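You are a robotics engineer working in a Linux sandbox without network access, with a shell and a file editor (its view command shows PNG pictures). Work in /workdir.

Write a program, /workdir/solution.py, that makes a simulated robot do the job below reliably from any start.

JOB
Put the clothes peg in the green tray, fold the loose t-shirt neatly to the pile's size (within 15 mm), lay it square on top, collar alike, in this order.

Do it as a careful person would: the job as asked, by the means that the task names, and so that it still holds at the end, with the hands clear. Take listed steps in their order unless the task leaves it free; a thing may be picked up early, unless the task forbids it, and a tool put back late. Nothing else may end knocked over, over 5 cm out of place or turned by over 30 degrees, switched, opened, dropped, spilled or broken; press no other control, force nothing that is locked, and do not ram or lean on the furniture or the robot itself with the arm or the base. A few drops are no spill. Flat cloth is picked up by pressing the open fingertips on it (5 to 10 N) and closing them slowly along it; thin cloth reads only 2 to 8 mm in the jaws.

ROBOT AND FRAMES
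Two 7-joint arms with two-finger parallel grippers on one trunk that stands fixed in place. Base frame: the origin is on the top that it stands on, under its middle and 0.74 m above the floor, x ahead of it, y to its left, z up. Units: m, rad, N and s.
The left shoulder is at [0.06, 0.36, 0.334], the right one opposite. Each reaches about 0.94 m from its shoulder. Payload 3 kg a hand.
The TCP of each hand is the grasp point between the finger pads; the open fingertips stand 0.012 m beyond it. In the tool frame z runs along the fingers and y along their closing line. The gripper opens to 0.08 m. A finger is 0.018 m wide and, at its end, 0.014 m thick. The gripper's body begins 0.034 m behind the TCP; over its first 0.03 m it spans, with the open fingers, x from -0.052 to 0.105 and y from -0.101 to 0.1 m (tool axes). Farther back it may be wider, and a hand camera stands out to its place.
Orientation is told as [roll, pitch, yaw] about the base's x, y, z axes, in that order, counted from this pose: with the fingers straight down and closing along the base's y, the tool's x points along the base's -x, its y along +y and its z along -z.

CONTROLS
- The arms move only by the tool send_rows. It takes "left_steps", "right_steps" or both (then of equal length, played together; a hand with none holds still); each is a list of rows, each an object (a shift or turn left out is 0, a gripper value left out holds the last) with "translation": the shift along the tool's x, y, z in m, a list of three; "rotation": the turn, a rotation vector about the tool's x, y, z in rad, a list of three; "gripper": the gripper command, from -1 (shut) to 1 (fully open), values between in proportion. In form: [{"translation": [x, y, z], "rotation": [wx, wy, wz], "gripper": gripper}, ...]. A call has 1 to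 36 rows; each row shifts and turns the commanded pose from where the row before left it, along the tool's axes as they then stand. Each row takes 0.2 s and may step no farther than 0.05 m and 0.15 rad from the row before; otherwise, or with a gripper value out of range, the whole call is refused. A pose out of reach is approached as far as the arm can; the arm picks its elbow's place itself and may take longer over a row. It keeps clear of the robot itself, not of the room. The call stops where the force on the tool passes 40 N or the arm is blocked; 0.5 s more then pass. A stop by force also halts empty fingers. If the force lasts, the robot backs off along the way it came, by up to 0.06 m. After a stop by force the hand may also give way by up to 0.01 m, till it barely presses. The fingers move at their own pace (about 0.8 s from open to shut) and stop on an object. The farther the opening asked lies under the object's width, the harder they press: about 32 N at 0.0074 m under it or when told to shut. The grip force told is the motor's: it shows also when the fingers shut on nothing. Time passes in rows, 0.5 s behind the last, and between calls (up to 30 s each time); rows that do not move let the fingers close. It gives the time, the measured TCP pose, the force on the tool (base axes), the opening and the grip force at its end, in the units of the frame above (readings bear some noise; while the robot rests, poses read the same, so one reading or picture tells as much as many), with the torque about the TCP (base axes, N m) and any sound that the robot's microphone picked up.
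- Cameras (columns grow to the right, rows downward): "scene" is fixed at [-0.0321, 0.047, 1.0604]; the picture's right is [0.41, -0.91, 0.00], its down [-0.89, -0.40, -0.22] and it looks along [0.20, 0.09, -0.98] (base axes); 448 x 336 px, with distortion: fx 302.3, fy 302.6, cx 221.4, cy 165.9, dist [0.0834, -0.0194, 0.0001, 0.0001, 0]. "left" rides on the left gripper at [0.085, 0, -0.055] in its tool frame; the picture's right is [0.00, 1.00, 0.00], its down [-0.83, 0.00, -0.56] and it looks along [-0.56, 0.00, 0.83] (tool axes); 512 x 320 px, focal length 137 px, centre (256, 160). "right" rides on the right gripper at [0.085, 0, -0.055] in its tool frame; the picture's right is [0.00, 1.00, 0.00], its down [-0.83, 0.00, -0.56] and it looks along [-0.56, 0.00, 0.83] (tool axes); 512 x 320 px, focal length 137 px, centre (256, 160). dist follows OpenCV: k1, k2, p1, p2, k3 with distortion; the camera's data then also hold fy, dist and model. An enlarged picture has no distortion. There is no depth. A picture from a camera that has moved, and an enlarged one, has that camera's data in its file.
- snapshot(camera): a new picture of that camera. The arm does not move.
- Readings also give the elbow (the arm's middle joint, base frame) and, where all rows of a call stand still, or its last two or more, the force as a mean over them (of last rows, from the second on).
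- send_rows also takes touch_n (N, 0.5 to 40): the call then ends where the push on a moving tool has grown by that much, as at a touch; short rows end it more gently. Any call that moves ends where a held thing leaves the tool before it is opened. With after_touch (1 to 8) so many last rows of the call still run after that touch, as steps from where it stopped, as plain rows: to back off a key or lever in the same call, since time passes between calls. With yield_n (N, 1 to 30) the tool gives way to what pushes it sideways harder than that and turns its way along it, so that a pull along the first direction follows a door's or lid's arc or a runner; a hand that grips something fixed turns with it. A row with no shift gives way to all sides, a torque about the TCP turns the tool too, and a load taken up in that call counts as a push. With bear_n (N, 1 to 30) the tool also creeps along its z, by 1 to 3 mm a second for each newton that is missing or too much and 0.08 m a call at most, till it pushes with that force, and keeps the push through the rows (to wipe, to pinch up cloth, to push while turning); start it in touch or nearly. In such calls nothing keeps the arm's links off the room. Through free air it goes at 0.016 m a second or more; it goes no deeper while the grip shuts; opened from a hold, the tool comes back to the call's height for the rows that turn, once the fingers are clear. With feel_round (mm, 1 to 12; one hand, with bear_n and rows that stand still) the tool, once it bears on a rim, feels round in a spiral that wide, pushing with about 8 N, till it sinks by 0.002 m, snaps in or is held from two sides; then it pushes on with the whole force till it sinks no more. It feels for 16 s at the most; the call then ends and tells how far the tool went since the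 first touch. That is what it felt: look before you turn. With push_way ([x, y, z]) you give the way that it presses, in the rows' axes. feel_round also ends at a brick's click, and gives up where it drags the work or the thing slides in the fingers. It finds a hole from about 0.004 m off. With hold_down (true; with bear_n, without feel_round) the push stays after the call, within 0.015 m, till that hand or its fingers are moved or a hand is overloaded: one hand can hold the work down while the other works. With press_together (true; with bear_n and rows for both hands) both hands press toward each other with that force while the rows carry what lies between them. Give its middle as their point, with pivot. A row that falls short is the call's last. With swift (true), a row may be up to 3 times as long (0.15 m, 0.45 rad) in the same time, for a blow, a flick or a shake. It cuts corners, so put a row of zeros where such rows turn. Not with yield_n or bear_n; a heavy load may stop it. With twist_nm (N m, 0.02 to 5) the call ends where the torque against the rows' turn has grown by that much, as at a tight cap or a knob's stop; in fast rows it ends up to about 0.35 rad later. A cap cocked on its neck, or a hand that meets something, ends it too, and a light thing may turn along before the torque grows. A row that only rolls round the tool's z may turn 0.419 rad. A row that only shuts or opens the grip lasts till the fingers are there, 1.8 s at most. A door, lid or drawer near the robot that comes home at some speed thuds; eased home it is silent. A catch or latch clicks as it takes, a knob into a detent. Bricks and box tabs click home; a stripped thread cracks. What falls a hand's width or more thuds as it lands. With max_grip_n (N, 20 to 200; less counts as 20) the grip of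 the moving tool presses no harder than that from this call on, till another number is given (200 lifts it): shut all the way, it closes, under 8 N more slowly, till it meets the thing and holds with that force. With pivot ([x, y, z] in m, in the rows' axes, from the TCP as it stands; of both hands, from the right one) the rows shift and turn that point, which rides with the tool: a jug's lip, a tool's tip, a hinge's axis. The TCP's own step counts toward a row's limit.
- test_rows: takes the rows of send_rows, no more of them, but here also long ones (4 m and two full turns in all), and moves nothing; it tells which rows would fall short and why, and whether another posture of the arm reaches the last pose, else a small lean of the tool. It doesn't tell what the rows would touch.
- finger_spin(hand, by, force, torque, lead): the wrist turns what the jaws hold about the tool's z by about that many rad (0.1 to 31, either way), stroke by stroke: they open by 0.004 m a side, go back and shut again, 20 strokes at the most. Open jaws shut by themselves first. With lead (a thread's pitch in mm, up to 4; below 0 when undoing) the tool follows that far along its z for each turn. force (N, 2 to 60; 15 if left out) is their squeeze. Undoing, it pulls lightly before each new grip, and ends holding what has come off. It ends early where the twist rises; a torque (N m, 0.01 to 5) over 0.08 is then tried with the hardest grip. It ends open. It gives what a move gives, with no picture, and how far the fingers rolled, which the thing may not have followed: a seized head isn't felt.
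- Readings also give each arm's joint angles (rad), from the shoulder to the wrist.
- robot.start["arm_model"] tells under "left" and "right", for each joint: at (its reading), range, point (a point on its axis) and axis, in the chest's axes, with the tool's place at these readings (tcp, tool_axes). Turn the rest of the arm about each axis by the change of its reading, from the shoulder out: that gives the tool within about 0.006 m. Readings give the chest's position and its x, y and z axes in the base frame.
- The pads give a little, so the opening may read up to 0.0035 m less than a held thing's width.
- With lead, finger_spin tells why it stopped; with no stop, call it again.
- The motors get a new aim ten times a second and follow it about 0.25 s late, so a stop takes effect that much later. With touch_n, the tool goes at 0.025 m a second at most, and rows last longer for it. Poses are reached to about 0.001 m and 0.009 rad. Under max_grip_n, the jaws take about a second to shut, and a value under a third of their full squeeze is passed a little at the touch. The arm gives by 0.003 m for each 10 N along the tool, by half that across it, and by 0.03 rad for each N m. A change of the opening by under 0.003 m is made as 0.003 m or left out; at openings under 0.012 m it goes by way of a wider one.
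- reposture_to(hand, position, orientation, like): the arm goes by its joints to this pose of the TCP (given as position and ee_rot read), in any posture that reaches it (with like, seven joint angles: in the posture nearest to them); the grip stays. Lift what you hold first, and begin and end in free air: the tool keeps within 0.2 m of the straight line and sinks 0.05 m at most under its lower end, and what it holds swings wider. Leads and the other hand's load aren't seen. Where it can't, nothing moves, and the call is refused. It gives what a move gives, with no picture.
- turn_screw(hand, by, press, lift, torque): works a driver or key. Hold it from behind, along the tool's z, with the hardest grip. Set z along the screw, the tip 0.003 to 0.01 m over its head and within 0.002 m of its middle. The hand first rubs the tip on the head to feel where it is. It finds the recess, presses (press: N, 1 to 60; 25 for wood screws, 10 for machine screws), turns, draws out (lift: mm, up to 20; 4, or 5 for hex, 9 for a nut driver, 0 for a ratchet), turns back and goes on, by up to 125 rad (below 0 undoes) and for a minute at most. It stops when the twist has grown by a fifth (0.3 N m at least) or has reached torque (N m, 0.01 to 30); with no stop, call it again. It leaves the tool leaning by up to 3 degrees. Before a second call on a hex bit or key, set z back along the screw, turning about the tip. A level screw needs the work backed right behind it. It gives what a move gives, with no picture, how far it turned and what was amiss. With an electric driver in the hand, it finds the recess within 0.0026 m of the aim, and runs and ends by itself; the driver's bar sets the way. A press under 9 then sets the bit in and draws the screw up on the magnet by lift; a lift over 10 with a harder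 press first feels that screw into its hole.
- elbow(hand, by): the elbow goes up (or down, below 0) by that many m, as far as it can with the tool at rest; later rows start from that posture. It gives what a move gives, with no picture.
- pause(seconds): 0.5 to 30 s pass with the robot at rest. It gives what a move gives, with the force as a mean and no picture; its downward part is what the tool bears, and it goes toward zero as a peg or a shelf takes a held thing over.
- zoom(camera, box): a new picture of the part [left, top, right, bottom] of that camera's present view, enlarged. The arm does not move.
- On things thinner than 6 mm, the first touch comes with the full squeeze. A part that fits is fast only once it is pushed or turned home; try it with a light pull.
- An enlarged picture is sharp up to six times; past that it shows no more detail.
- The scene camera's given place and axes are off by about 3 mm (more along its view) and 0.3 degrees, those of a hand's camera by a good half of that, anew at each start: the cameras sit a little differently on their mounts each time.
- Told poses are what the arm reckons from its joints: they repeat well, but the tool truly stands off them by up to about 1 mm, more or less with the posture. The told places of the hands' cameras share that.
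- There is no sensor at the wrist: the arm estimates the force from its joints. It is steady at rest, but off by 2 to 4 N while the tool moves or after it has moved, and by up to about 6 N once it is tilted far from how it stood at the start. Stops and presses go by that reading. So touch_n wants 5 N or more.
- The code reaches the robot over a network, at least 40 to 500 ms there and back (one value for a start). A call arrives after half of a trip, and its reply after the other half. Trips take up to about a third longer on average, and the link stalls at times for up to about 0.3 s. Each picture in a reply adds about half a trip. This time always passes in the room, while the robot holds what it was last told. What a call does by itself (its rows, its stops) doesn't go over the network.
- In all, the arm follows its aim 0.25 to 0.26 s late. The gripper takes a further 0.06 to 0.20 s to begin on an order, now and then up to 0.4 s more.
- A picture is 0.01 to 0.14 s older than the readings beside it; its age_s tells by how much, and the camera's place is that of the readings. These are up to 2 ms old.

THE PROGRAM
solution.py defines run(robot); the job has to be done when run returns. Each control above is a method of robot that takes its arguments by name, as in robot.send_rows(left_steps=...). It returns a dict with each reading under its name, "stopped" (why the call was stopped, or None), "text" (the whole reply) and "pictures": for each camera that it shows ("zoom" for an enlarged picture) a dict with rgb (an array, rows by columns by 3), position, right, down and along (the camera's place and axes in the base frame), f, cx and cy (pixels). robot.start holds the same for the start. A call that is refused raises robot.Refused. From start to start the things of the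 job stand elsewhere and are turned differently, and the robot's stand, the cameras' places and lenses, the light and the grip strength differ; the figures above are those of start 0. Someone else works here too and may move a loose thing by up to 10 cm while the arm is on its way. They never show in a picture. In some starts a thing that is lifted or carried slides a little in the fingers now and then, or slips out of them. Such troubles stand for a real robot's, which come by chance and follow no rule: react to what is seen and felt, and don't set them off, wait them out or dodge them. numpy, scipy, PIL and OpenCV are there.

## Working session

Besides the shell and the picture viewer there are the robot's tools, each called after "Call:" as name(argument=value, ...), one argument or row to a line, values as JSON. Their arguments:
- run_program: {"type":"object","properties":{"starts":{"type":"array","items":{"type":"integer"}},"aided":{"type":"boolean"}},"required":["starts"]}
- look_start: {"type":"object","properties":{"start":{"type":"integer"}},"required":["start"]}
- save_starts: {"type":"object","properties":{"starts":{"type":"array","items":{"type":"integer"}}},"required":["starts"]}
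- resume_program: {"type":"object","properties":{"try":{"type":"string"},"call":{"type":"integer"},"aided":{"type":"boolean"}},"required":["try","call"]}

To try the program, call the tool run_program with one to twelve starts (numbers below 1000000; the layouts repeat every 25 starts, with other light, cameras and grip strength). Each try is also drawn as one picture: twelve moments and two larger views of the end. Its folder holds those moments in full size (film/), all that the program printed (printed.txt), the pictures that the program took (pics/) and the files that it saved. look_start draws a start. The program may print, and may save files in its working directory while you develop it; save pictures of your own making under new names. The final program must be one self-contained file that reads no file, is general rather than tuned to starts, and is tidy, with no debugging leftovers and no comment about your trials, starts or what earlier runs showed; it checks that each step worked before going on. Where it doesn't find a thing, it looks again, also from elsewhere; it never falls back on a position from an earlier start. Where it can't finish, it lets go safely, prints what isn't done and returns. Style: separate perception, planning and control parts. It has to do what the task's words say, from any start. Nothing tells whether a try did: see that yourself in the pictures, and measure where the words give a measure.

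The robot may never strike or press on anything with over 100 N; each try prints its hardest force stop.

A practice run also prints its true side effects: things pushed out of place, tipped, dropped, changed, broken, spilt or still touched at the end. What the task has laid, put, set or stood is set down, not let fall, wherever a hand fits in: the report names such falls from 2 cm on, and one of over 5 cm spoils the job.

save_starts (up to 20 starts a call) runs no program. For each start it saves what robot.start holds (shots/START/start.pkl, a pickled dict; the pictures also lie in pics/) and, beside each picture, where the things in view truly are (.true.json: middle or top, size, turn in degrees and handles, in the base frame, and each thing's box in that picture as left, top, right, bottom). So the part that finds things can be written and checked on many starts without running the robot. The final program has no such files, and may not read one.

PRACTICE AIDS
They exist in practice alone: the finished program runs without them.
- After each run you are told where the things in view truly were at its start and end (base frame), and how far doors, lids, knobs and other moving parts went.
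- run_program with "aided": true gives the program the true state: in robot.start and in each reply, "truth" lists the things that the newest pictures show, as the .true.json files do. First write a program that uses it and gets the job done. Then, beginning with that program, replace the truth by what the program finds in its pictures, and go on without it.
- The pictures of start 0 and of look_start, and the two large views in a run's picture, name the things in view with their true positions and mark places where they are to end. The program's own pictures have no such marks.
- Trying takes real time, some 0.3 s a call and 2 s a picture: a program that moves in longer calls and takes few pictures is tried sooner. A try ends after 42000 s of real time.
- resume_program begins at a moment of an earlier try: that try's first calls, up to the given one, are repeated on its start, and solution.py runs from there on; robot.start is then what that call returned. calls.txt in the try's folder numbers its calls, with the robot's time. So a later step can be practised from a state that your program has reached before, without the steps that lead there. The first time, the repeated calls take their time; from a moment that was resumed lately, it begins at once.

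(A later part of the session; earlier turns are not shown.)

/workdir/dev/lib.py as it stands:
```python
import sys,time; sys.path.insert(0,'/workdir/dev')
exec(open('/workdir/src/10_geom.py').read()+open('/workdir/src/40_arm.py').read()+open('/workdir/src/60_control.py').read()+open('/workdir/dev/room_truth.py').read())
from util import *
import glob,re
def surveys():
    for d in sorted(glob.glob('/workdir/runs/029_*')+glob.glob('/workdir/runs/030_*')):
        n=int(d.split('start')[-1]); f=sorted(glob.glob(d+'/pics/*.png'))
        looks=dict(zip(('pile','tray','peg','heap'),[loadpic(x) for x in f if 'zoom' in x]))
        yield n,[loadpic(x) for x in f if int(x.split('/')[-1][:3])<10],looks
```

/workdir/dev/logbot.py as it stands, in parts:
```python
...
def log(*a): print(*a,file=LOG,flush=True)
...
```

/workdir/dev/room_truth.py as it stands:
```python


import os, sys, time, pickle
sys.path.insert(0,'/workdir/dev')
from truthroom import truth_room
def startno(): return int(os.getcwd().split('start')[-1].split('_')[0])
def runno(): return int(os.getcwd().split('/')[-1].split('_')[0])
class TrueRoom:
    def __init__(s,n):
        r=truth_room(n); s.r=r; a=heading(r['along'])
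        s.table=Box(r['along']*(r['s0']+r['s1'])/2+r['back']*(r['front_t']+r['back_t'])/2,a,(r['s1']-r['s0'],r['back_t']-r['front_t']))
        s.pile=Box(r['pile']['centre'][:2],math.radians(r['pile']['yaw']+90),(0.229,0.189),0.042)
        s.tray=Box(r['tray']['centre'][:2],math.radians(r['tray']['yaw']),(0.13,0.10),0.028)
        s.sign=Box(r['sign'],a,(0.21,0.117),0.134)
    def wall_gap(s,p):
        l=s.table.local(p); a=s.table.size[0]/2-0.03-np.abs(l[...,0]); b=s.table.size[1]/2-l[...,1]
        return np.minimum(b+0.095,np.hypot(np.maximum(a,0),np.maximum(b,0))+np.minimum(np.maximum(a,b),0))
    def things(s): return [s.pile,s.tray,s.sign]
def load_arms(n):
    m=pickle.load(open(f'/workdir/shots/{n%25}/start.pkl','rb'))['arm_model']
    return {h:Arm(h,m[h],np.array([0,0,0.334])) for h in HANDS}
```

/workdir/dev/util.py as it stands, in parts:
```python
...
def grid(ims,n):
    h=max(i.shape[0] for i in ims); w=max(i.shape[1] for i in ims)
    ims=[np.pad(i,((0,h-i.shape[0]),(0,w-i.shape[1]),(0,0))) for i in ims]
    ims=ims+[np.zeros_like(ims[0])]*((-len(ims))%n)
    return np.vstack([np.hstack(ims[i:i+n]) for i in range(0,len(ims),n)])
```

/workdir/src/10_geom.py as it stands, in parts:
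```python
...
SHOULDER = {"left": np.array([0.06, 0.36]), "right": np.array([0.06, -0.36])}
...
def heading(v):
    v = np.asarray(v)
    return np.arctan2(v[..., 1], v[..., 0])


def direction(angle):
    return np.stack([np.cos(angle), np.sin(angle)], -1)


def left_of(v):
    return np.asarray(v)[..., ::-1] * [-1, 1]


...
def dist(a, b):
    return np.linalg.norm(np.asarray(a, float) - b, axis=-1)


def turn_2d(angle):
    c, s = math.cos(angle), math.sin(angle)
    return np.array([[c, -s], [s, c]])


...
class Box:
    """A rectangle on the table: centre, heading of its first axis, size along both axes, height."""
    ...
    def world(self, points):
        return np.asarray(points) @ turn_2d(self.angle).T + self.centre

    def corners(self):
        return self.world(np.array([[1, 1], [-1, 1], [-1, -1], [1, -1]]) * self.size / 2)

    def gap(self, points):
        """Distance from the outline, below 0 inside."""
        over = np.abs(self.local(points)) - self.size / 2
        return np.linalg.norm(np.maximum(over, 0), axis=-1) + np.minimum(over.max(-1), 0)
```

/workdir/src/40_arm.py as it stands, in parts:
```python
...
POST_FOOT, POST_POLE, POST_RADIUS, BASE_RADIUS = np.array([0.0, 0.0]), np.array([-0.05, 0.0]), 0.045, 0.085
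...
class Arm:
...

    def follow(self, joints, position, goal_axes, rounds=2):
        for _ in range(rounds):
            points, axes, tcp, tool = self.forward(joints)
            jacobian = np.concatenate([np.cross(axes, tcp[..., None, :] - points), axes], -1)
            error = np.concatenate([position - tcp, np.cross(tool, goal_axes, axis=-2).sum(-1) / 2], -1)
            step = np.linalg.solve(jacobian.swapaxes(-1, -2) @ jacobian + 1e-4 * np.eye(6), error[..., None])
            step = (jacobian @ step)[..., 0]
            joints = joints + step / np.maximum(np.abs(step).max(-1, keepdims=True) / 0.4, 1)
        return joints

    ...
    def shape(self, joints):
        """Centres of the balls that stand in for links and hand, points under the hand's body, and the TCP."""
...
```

View /workdir/dev/a.png

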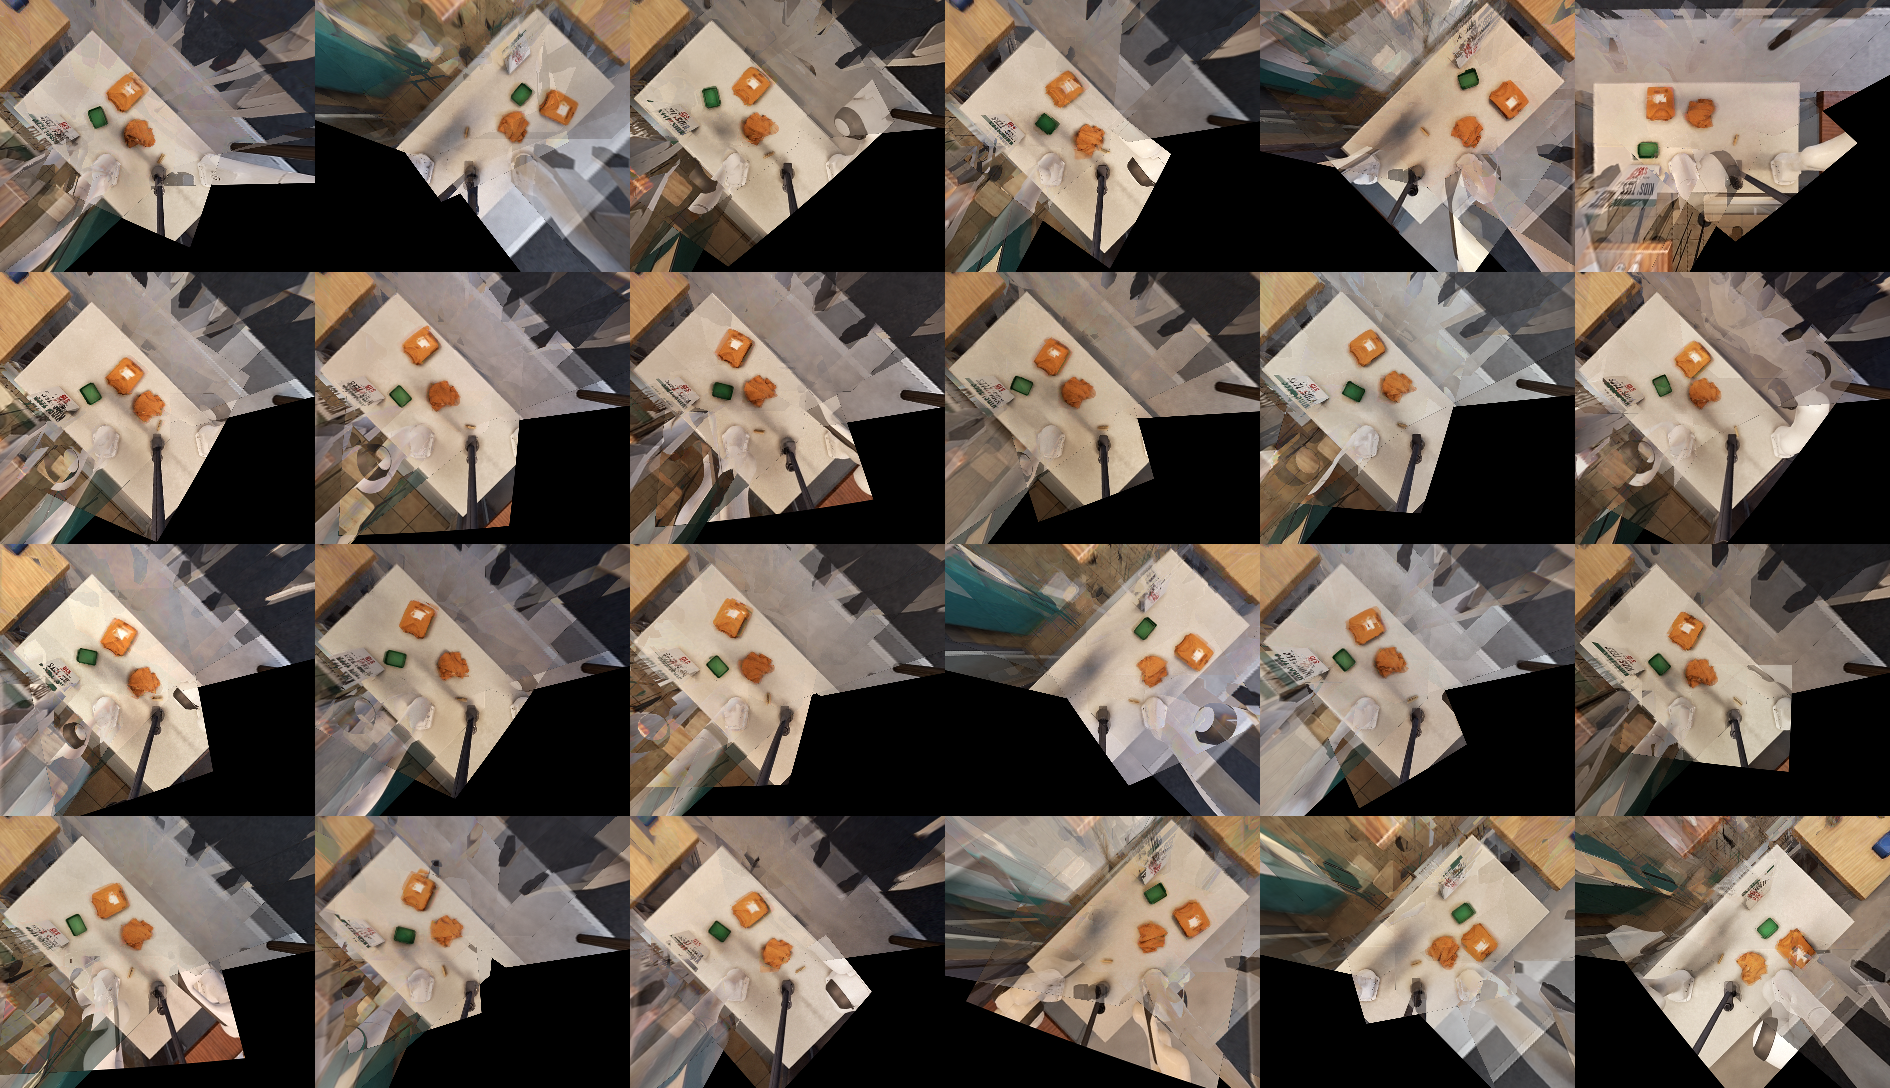

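View /workdir/dev/b.png

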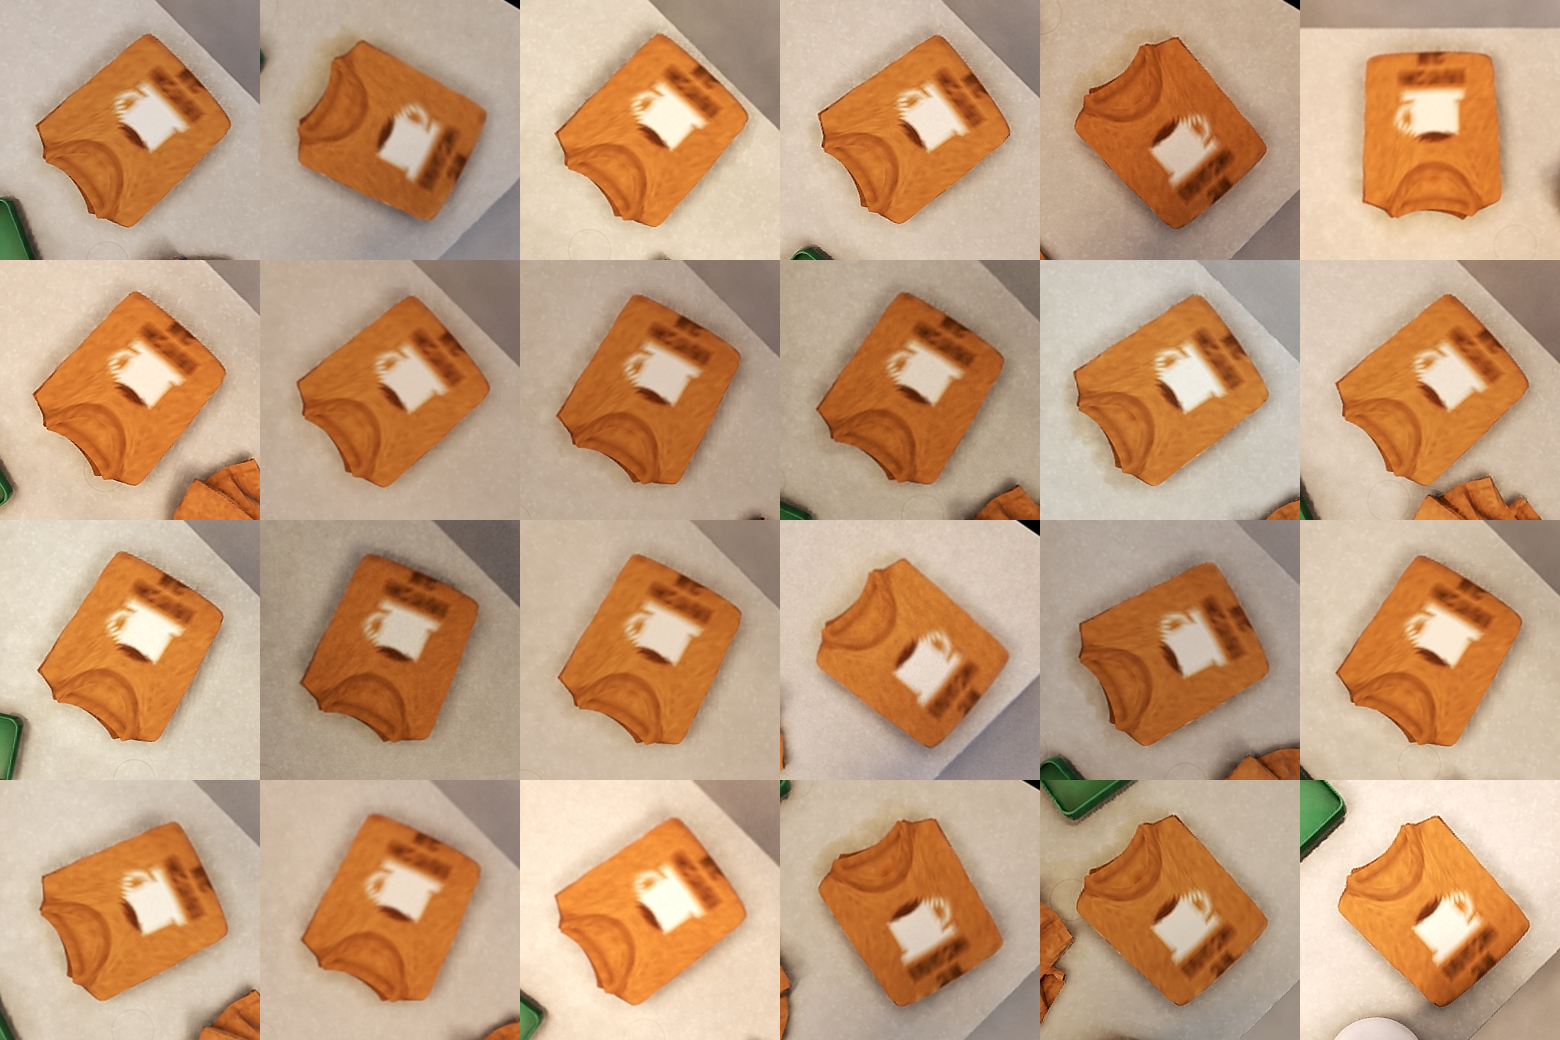

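View /workdir/dev/c.png

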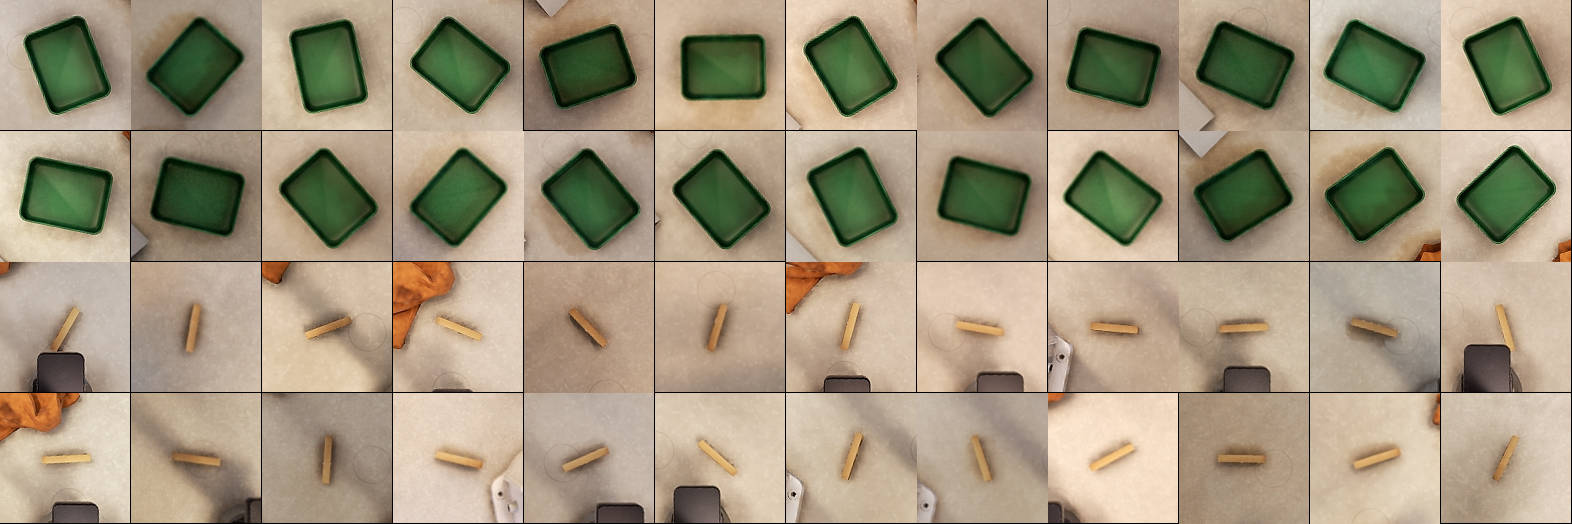

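View /workdir/dev/d.png

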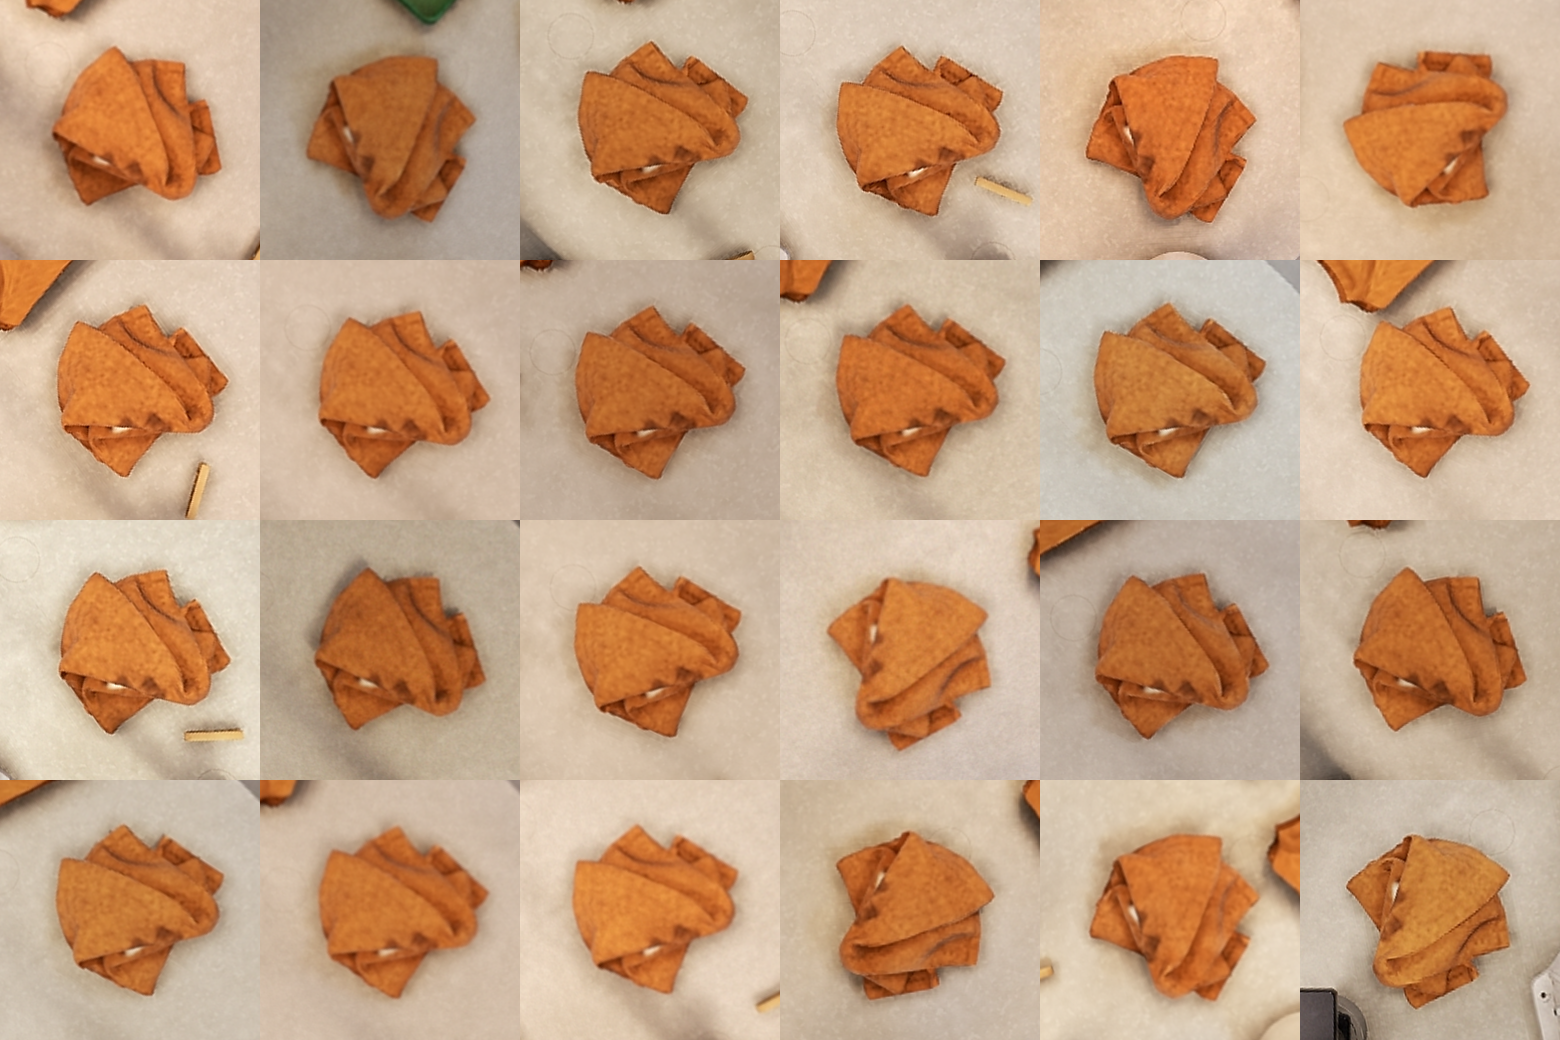

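```bash
cd /workdir && cat > src/20_see.py <<'E'


# ================================================================ perception: pictures

CLOTH_WARMTH = 0.25
WORK_AREA = Box((0.25, 0.0), 0.0, (0.5, 0.7))


def project(picture, points):
    """Columns and rows at which points show in a picture, and whether they do."""
    ray = points - np.asarray(picture["position"])
    depth = np.maximum(ray @ picture["along"], 1e-6)
    x, y = ray @ picture["right"] / depth, ray @ picture["down"] / depth
    valid = np.ones(x.shape, bool)
    if picture.get("dist") is not None:
        k1, k2, p1, p2, k3 = picture["dist"]
        r2 = x * x + y * y
        valid, radial = r2 < 2, 1 + r2 * (k1 + r2 * (k2 + r2 * k3))
        x, y = x * radial + 2 * p1 * x * y + p2 * (r2 + 2 * x * x), y * radial + p1 * (r2 + 2 * y * y) + 2 * p2 * x * y
    column, row = picture["cx"] + picture["f"] * x, picture["cy"] + picture.get("fy", picture["f"]) * y
    rows, columns = picture["rgb"].shape[:2]
    valid &= (column > 1) & (column < columns - 2) & (row > 1) & (row < rows - 2)
    return np.where(valid, column, -9).astype("f4"), np.where(valid, row, -9).astype("f4"), valid


def disc(radius):
    return cv2.getStructuringElement(cv2.MORPH_ELLIPSE, (2 * round(radius) + 1,) * 2)


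class TopView:
    """A picture redrawn as seen from straight above, true to scale at one height, with the table's colour as white."""

    def __init__(self, picture, area, z=0.0, step=0.002):
        self.area, self.step = area, step
        self.local = np.stack(np.meshgrid(*[np.arange(-s / 2, s / 2, step) for s in area.size], indexing="ij"), -1)
        self.points = area.world(self.local)
        columns, rows, self.seen = project(picture, np.insert(self.points, 2, z, axis=-1))
        rgb = cv2.remap(np.asarray(picture["rgb"], "f4"), columns, rows, cv2.INTER_LINEAR) + 4
        pale = self.seen & (rgb.min(-1) > 0.55 * rgb.max(-1)) & (rgb.max(-1) > 70)
        near = pale & (WORK_AREA.gap(self.points) < 0.1)
        sample = near if near.sum() > 200 else pale
        self.tint = rgb / (np.median(rgb[sample], 0) if sample.any() else 180)
        red, green, blue = np.moveaxis(self.tint, -1, 0)
        self.brightness = self.tint.mean(-1)
        self.warmth = np.where(self.seen, (red - blue) / (red + blue), 0)
        self.greenness = np.where(self.seen, (green - np.maximum(red, blue)) / (green + red), 0)

    def opened(self, mask, radius):
        return cv2.morphologyEx(mask.astype("u1"), cv2.MORPH_OPEN, disc(radius / self.step)) > 0

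    def closed(self, mask, radius):
        return cv2.morphologyEx(mask.astype("u1"), cv2.MORPH_CLOSE, disc(radius / self.step)) > 0

    def grown(self, mask, radius):
        return cv2.dilate(mask.astype("u1"), disc(radius / self.step)) > 0

    def blobs(self, mask, least_area):
        """The connected parts of a mask with their holes filled, the largest first."""
        labels, count = ndimage.label(ndimage.binary_fill_holes(mask))
        areas = np.bincount(labels.ravel(), minlength=count + 1) * self.step ** 2
        return [labels == i for i in np.argsort(-areas) if i and areas[i] >= least_area]

    def outline(self, mask):
        contours = cv2.findContours(mask.astype("u1"), cv2.RETR_EXTERNAL, cv2.CHAIN_APPROX_NONE)[0]
        columns, rows = max(contours, key=len)[:, 0].T
        return self.points[rows, columns]


def box_around(points, angle=None, height=0.0):
    """The smallest box round points, with the long side first unless the heading of its first axis is given."""
    if angle is None:
        _, size, degrees = cv2.minAreaRect(np.asarray(points, "f4"))
        angle = math.radians(degrees + (90 if size[1] > size[0] else 0))
    local = points @ turn_2d(angle)
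    low, high = local.min(0), local.max(0)
    return Box(turn_2d(angle) @ (low + high) / 2, angle, high - low, height)


def long_axis(points):
    return float(heading(np.linalg.eigh(np.cov(points.T))[1][:, 1]))


# ================================================================ perception: the table and the things on it

PEG_SIZE, PEG_HEIGHT, TRAY_HEIGHT, PILE_HEIGHT, UNKNOWN_HEIGHT = (0.074, 0.011), 0.017, 0.028, 0.042, 0.15


class Survey:
    """Many pictures laid over each other on the plane of the table."""

    def __init__(self, pictures):
        self.views = [TopView(picture, Box((0.3, 0.0), 0.0, (1.9, 2.3)), 0.0, 0.005) for picture in pictures]
        self.grid, self.points = self.views[0], self.views[0].points
        for view, picture in zip(self.views, pictures):
            view.seen &= dist(view.points, picture["position"][:2]) < 2.4 * picture["position"][2]
        self.count = sum(view.seen.astype(int) for view in self.views)

    def share(self, test):
        """For each point, the share of the pictures showing it in which it passes a test."""
        return sum((test(view) & view.seen).astype(int) for view in self.views) / np.maximum(self.count, 1)

    def table(self):
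        """The box whose sides lie on long, straight steps from bright to dark. It holds the robot's feet."""
        slope = 0
        for view in self.views:
            level = ndimage.gaussian_filter(np.log(view.brightness), 1.0)
            steps = np.stack(np.gradient(level), -1) * ~view.grown(~view.seen, 0.025)[..., None]
            slope = slope + steps / np.maximum(np.linalg.norm(steps, axis=-1, keepdims=True), 0.03)
        slope = slope / np.sqrt(np.maximum(self.count, 1))[..., None]
        strong = np.linalg.norm(slope, axis=-1) > 0.3
        points, slope, feet = self.points[strong], slope[strong], np.array([POST_FOOT, *SHOULDER.values()])

        def edge(angle, keep=True, beyond=0.04):
            out = direction(angle)
            inwards = np.clip(-slope @ out, 0, None) * (np.abs(slope @ left_of(out)) < 0.4 * np.abs(slope @ out)) * keep
            votes, at = np.histogram(points @ out, np.arange((feet @ out).max() + beyond, 1.6, 0.002), weights=inwards)
            votes = ndimage.gaussian_filter1d(votes, 2.0)
            return votes.max(), at[votes.argmax()] + 0.001

        angles = np.radians(np.arange(0, 360, 0.5))
        strength = np.array([edge(angle)[0] for angle in angles]).reshape(4, -1)
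        angle = angles[strength.sum(0).argmax()]
        sides = angle + np.arange(4) * math.pi / 2
        reach = np.array([edge(side)[1] for side in sides])
        for _ in range(2):
            within = [points @ direction(side) < limit for side, limit in zip(sides, reach)]
            found = [edge(side, within[i - 1] & within[i - 3]) for i, side in enumerate(sides)]
            reach = np.array([at for _, at in found])
        print(np.round([f[0] for f in found]), reach.round(3))
        return Box(turn_2d(angle) @ (reach[:2] - reach[2:]) / 2, angle, reach[:2] + reach[2:])
E
cd dev && sed -i "s#open('/workdir/src/40_arm.py').read()#open('/workdir/src/20_see.py').read()+open('/workdir/src/40_arm.py').read()#; s#^from util import \*#from util import topview,loadpic,grid,pickle,json#" lib.py && python - <<'E'
from lib import *
for n,pics,looks in surveys():
    t=time.time(); S=Survey(pics); T=S.table(); R=TrueRoom(n)
    c=R.table.corners(); print('     ',n,round(math.degrees(T.angle),1),np.round([(c@direction(T.angle+i*math.pi/2)).max() for i in range(4)],3),round(time.time()-t,1))
E
```

```text
[117.  51.  14. 161.] [1.028 0.393 0.425 0.376]
      200 45.0 [1.03  0.379 0.42  0.376] 1.6
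[157.   0.  79.  99.] [0.494 0.253 0.275 1.13 ]
      201 45.0 [0.479 0.32  0.276 1.13 ] 1.7
[ 98.  66.   0. 151.] [1.13  0.399 0.253 0.372]
      202 45.0 [1.13  0.378 0.32  0.377] 1.6
[118.  97.  17. 122.] [1.028 0.393 0.407 0.376]
      203 45.0 [1.03  0.379 0.42  0.376] 1.6
[172.  23. 107.  65.] [0.494 0.253 0.275 1.178]
      204 45.0 [0.479 0.27  0.276 1.18 ] 1.6
[213.  60.  58.  52.] [0.623 0.977 0.139 0.463]
      205 0.0 [0.62  0.99  0.135 0.46 ] 1.5
[121.  66.   1. 188.] [1.028 0.397 0.403 0.374]
      206 45.0 [1.03  0.379 0.42  0.376] 1.6
[ 91.  88.  28. 186.] [1.126 0.404 0.319 0.372]
      207 44.5 [1.133 0.388 0.323 0.38 ] 1.7
[113.  70.  36. 174.] [1.122 0.405 0.303 0.374]
      208 45.0 [1.13  0.378 0.32  0.377] 1.7
[101. 109.  17. 188.] [1.132 0.395 0.319 0.374]
      209 45.0 [1.13  0.378 0.32  0.377] 1.6
[ 87. 117.   3. 145.] [1.134 0.407 0.307 0.378]
      210 45.0 [1.13  0.378 0.32  0.377] 1.4
[ 97.  85.  41. 218.] [1.13  0.407 0.319 0.374]
      211 45.0 [1.13  0.378 0.32  0.377] 1.7
[124.  84.  25. 169.] [1.028 0.393 0.407 0.374]
      212 45.0 [1.03  0.379 0.42  0.376] 1.7
[109.  70.   0. 189.] [1.132 0.395 0.265 0.374]
      213 45.0 [1.13  0.378 0.32  0.377] 1.5
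[ 98.  69.   2. 199.] [1.132 0.397 0.297 0.374]
      214 45.0 [1.13  0.378 0.32  0.377] 1.5
[164.   0.  93. 104.] [0.492 0.253 0.275 1.176]
      215 45.0 [0.479 0.27  0.276 1.18 ] 1.5
[ 88.  75.  16. 151.] [1.132 0.393 0.305 0.374]
      216 45.0 [1.13  0.378 0.32  0.377] 1.3
[ 71.  56.  28. 170.] [1.128 0.395 0.321 0.374]
      217 45.0 [1.13  0.378 0.32  0.377] 1.5
[104.  89.  38. 209.] [1.132 0.393 0.319 0.376]
      218 45.0 [1.13  0.378 0.32  0.377] 1.8
[ 81.  60.   0. 151.] [1.132 0.397 0.253 0.376]
      219 45.0 [1.13  0.378 0.32  0.377] 1.3
[110. 121.  47. 147.] [1.028 0.395 0.407 0.374]
      220 45.0 [1.03  0.379 0.42  0.376] 1.7
[172.  29.  95.  68.] [0.492 0.257 0.279 1.18 ]
      221 45.0 [0.479 0.27  0.276 1.18 ] 1.5
[132.   1.  64. 117.] [0.494 0.277 0.277 1.028]
      223 45.0 [0.479 0.42  0.276 1.03 ] 1.6
[145.   3.  72. 119.] [0.494 0.333 0.275 0.934]
      224 45.0 [0.479 0.519 0.276 0.931] 1.7
```

```bash
cd /workdir && python - <<'E'
s=open('src/20_see.py').read()
i=s.index("        angles = np.radians(np.arange(0, 360, 0.5))")
s=s[:i]+'''        angles, within = np.radians(np.arange(0, 90, 0.5)), [True] * 4
        for _ in range(3):
            around = lambda angle: [edge(angle + i * math.pi / 2, within[i - 1] & within[i - 3]) for i in range(4)]
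            angle = max(angles, key=lambda angle: sum(votes for votes, _ in around(angle)))
            reach = np.array([at for _, at in around(angle)])
            within = [points @ direction(angle + i * math.pi / 2) < reach[i] for i in range(4)]
            angles = angle + np.radians(np.linspace(-0.6, 0.6, 9))
        return Box(turn_2d(angle) @ (reach[:2] - reach[2:]) / 2, angle, reach[:2] + reach[2:])

    def tray_spot(self, table):
        green = (self.share(lambda view: view.greenness > 0.1) > 0.5) & (table.gap(self.points) < 0)
        blobs = self.grid.blobs(self.grid.opened(green, 0.02), 0.004)
        return self.points[blobs[0]].mean(0) if blobs else None

    def cloth_spots(self, table):
        """The middles of the two broadest patches of cloth."""
        cloth = (self.share(lambda view: view.warmth > CLOTH_WARMTH) >= 0.5) & (table.gap(self.points) < 0.02)
        depth = ndimage.distance_transform_edt(ndimage.binary_fill_holes(cloth)) * self.grid.step
        spots = []
        while len(spots) < 2 and depth.max() > 0.04:
            spots.append(self.points[np.unravel_index(depth.argmax(), depth.shape)])
            depth[dist(self.points, spots[-1]) < 0.15] = 0
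        return spots

    def other_things(self, table, known):
        """Boxes round whatever else stands on the table, told by marks that show there from every side."""
        def marked(view):
            detail = np.abs(view.tint - ndimage.gaussian_filter(view.tint, (2, 2, 0))).max(-1)
            return view.closed((detail > 0.1) & (table.gap(view.points) < -0.015), 0.035)

        things = (self.share(marked) > 0.7) & (self.count > 1)
        for centre, radius in [(POST_FOOT, 0.2), *[(base, 0.2) for base in SHOULDER.values()], *known]:
            things &= dist(self.points, centre) > radius
        boxes = [box_around(self.points[blob], table.angle, UNKNOWN_HEIGHT)
                 for blob in self.grid.blobs(self.grid.opened(things, 0.015), 0.004)]
        return [Box(box.centre, box.angle, box.size + 0.03, box.height) for box in boxes]
'''
open('src/20_see.py','w').write(s)
E
cd dev && python - <<'E'
from lib import *
ims=[]
for n,pics,looks in surveys():
    t=time.time(); S=Survey(pics); T=S.table(); R=TrueRoom(n)
    tr=S.tray_spot(T); cl=S.cloth_spots(T); O=S.other_things(T,[(tr,0.09)]+[(c,0.17) for c in cl])
    print(n,round(math.degrees(T.angle),2),'tray',dist(tr,R.tray.centre).round(3),'cloth',[min(dist(c,R.pile.centre),dist(c,R.r['heap']['centre'][:2])).round(3) for c in cl],len(O),round(time.time()-t,1))
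    st=np.array([np.where(v.seen[...,None],v.tint,np.nan) for v in S.views])
    import warnings; warnings.simplefilter('ignore')
    im=np.clip(np.nan_to_num(np.nanmedian(st,0))*190,0,255).astype('u1')[:,:,::-1].copy()
    px=lambda p:((S.grid.area.local(p)+S.grid.area.size/2)/0.005)[...,::-1].astype(int)
    for b,col in [(T,(255,0,0)),(R.sign,(0,255,0))]+[(o,(0,0,255)) for o in O]: cv2.polylines(im,[px(b.corners())],True,col,1)
    ims.append(im[::-1,::-1][20:320,20:400])
cv2.imwrite('a.png',grid(ims,5))
E
```

```text
200 45.0 tray 0.004 cloth [np.float64(0.012), np.float64(0.01)] 1 1.9
201 45.0 tray 0.006 cloth [np.float64(0.026), np.float64(0.007)] 1 1.9
202 45.0 tray 0.006 cloth [np.float64(0.019), np.float64(0.013)] 1 1.8
203 45.0 tray 0.002 cloth [np.float64(0.012), np.float64(0.005)] 1 1.7
204 45.0 tray 0.01 cloth [np.float64(0.028), np.float64(0.013)] 1 1.8
205 0.0 tray 0.014 cloth [np.float64(0.009), np.float64(0.009)] 0 1.7
206 45.0 tray 0.007 cloth [np.float64(0.013), np.float64(0.005)] 1 1.8
207 44.65 tray 0.004 cloth [np.float64(0.019), np.float64(0.006)] 1 2.0
208 45.0 tray 0.006 cloth [np.float64(0.024), np.float64(0.014)] 1 2.1
209 45.0 tray 0.003 cloth [np.float64(0.009), np.float64(0.004)] 1 1.8
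210 44.85 tray 0.002 cloth [np.float64(0.025), np.float64(0.006)] 1 1.7
211 45.0 tray 0.002 cloth [np.float64(0.016), np.float64(0.009)] 1 2.0
212 45.0 tray 0.004 cloth [np.float64(0.02), np.float64(0.013)] 1 1.9
213 45.0 tray 0.006 cloth [np.float64(0.031), np.float64(0.011)] 1 1.8
214 45.0 tray 0.006 cloth [np.float64(0.026), np.float64(0.006)] 1 1.9
215 45.0 tray 0.006 cloth [np.float64(0.013), np.float64(0.011)] 1 1.8
216 45.0 tray 0.008 cloth [np.float64(0.02), np.float64(0.006)] 1 1.6
217 45.0 tray 0.001 cloth [np.float64(0.021), np.float64(0.011)] 1 1.8
218 45.0 tray 0.006 cloth [np.float64(0.022), np.float64(0.011)] 1 2.0
219 44.85 tray 0.001 cloth [np.float64(0.033), np.float64(0.016)] 1 1.5
220 45.0 tray 0.002 cloth [np.float64(0.021), np.float64(0.004)] 1 1.9
221 45.0 tray 0.01 cloth [np.float64(0.022), np.float64(0.011)] 1 1.8
223 45.0 tray 0.008 cloth [np.float64(0.004), np.float64(0.007)] 1 1.9
224 45.0 tray 0.002 cloth [np.float64(0.016), np.float64(0.068)] 1 1.9
```

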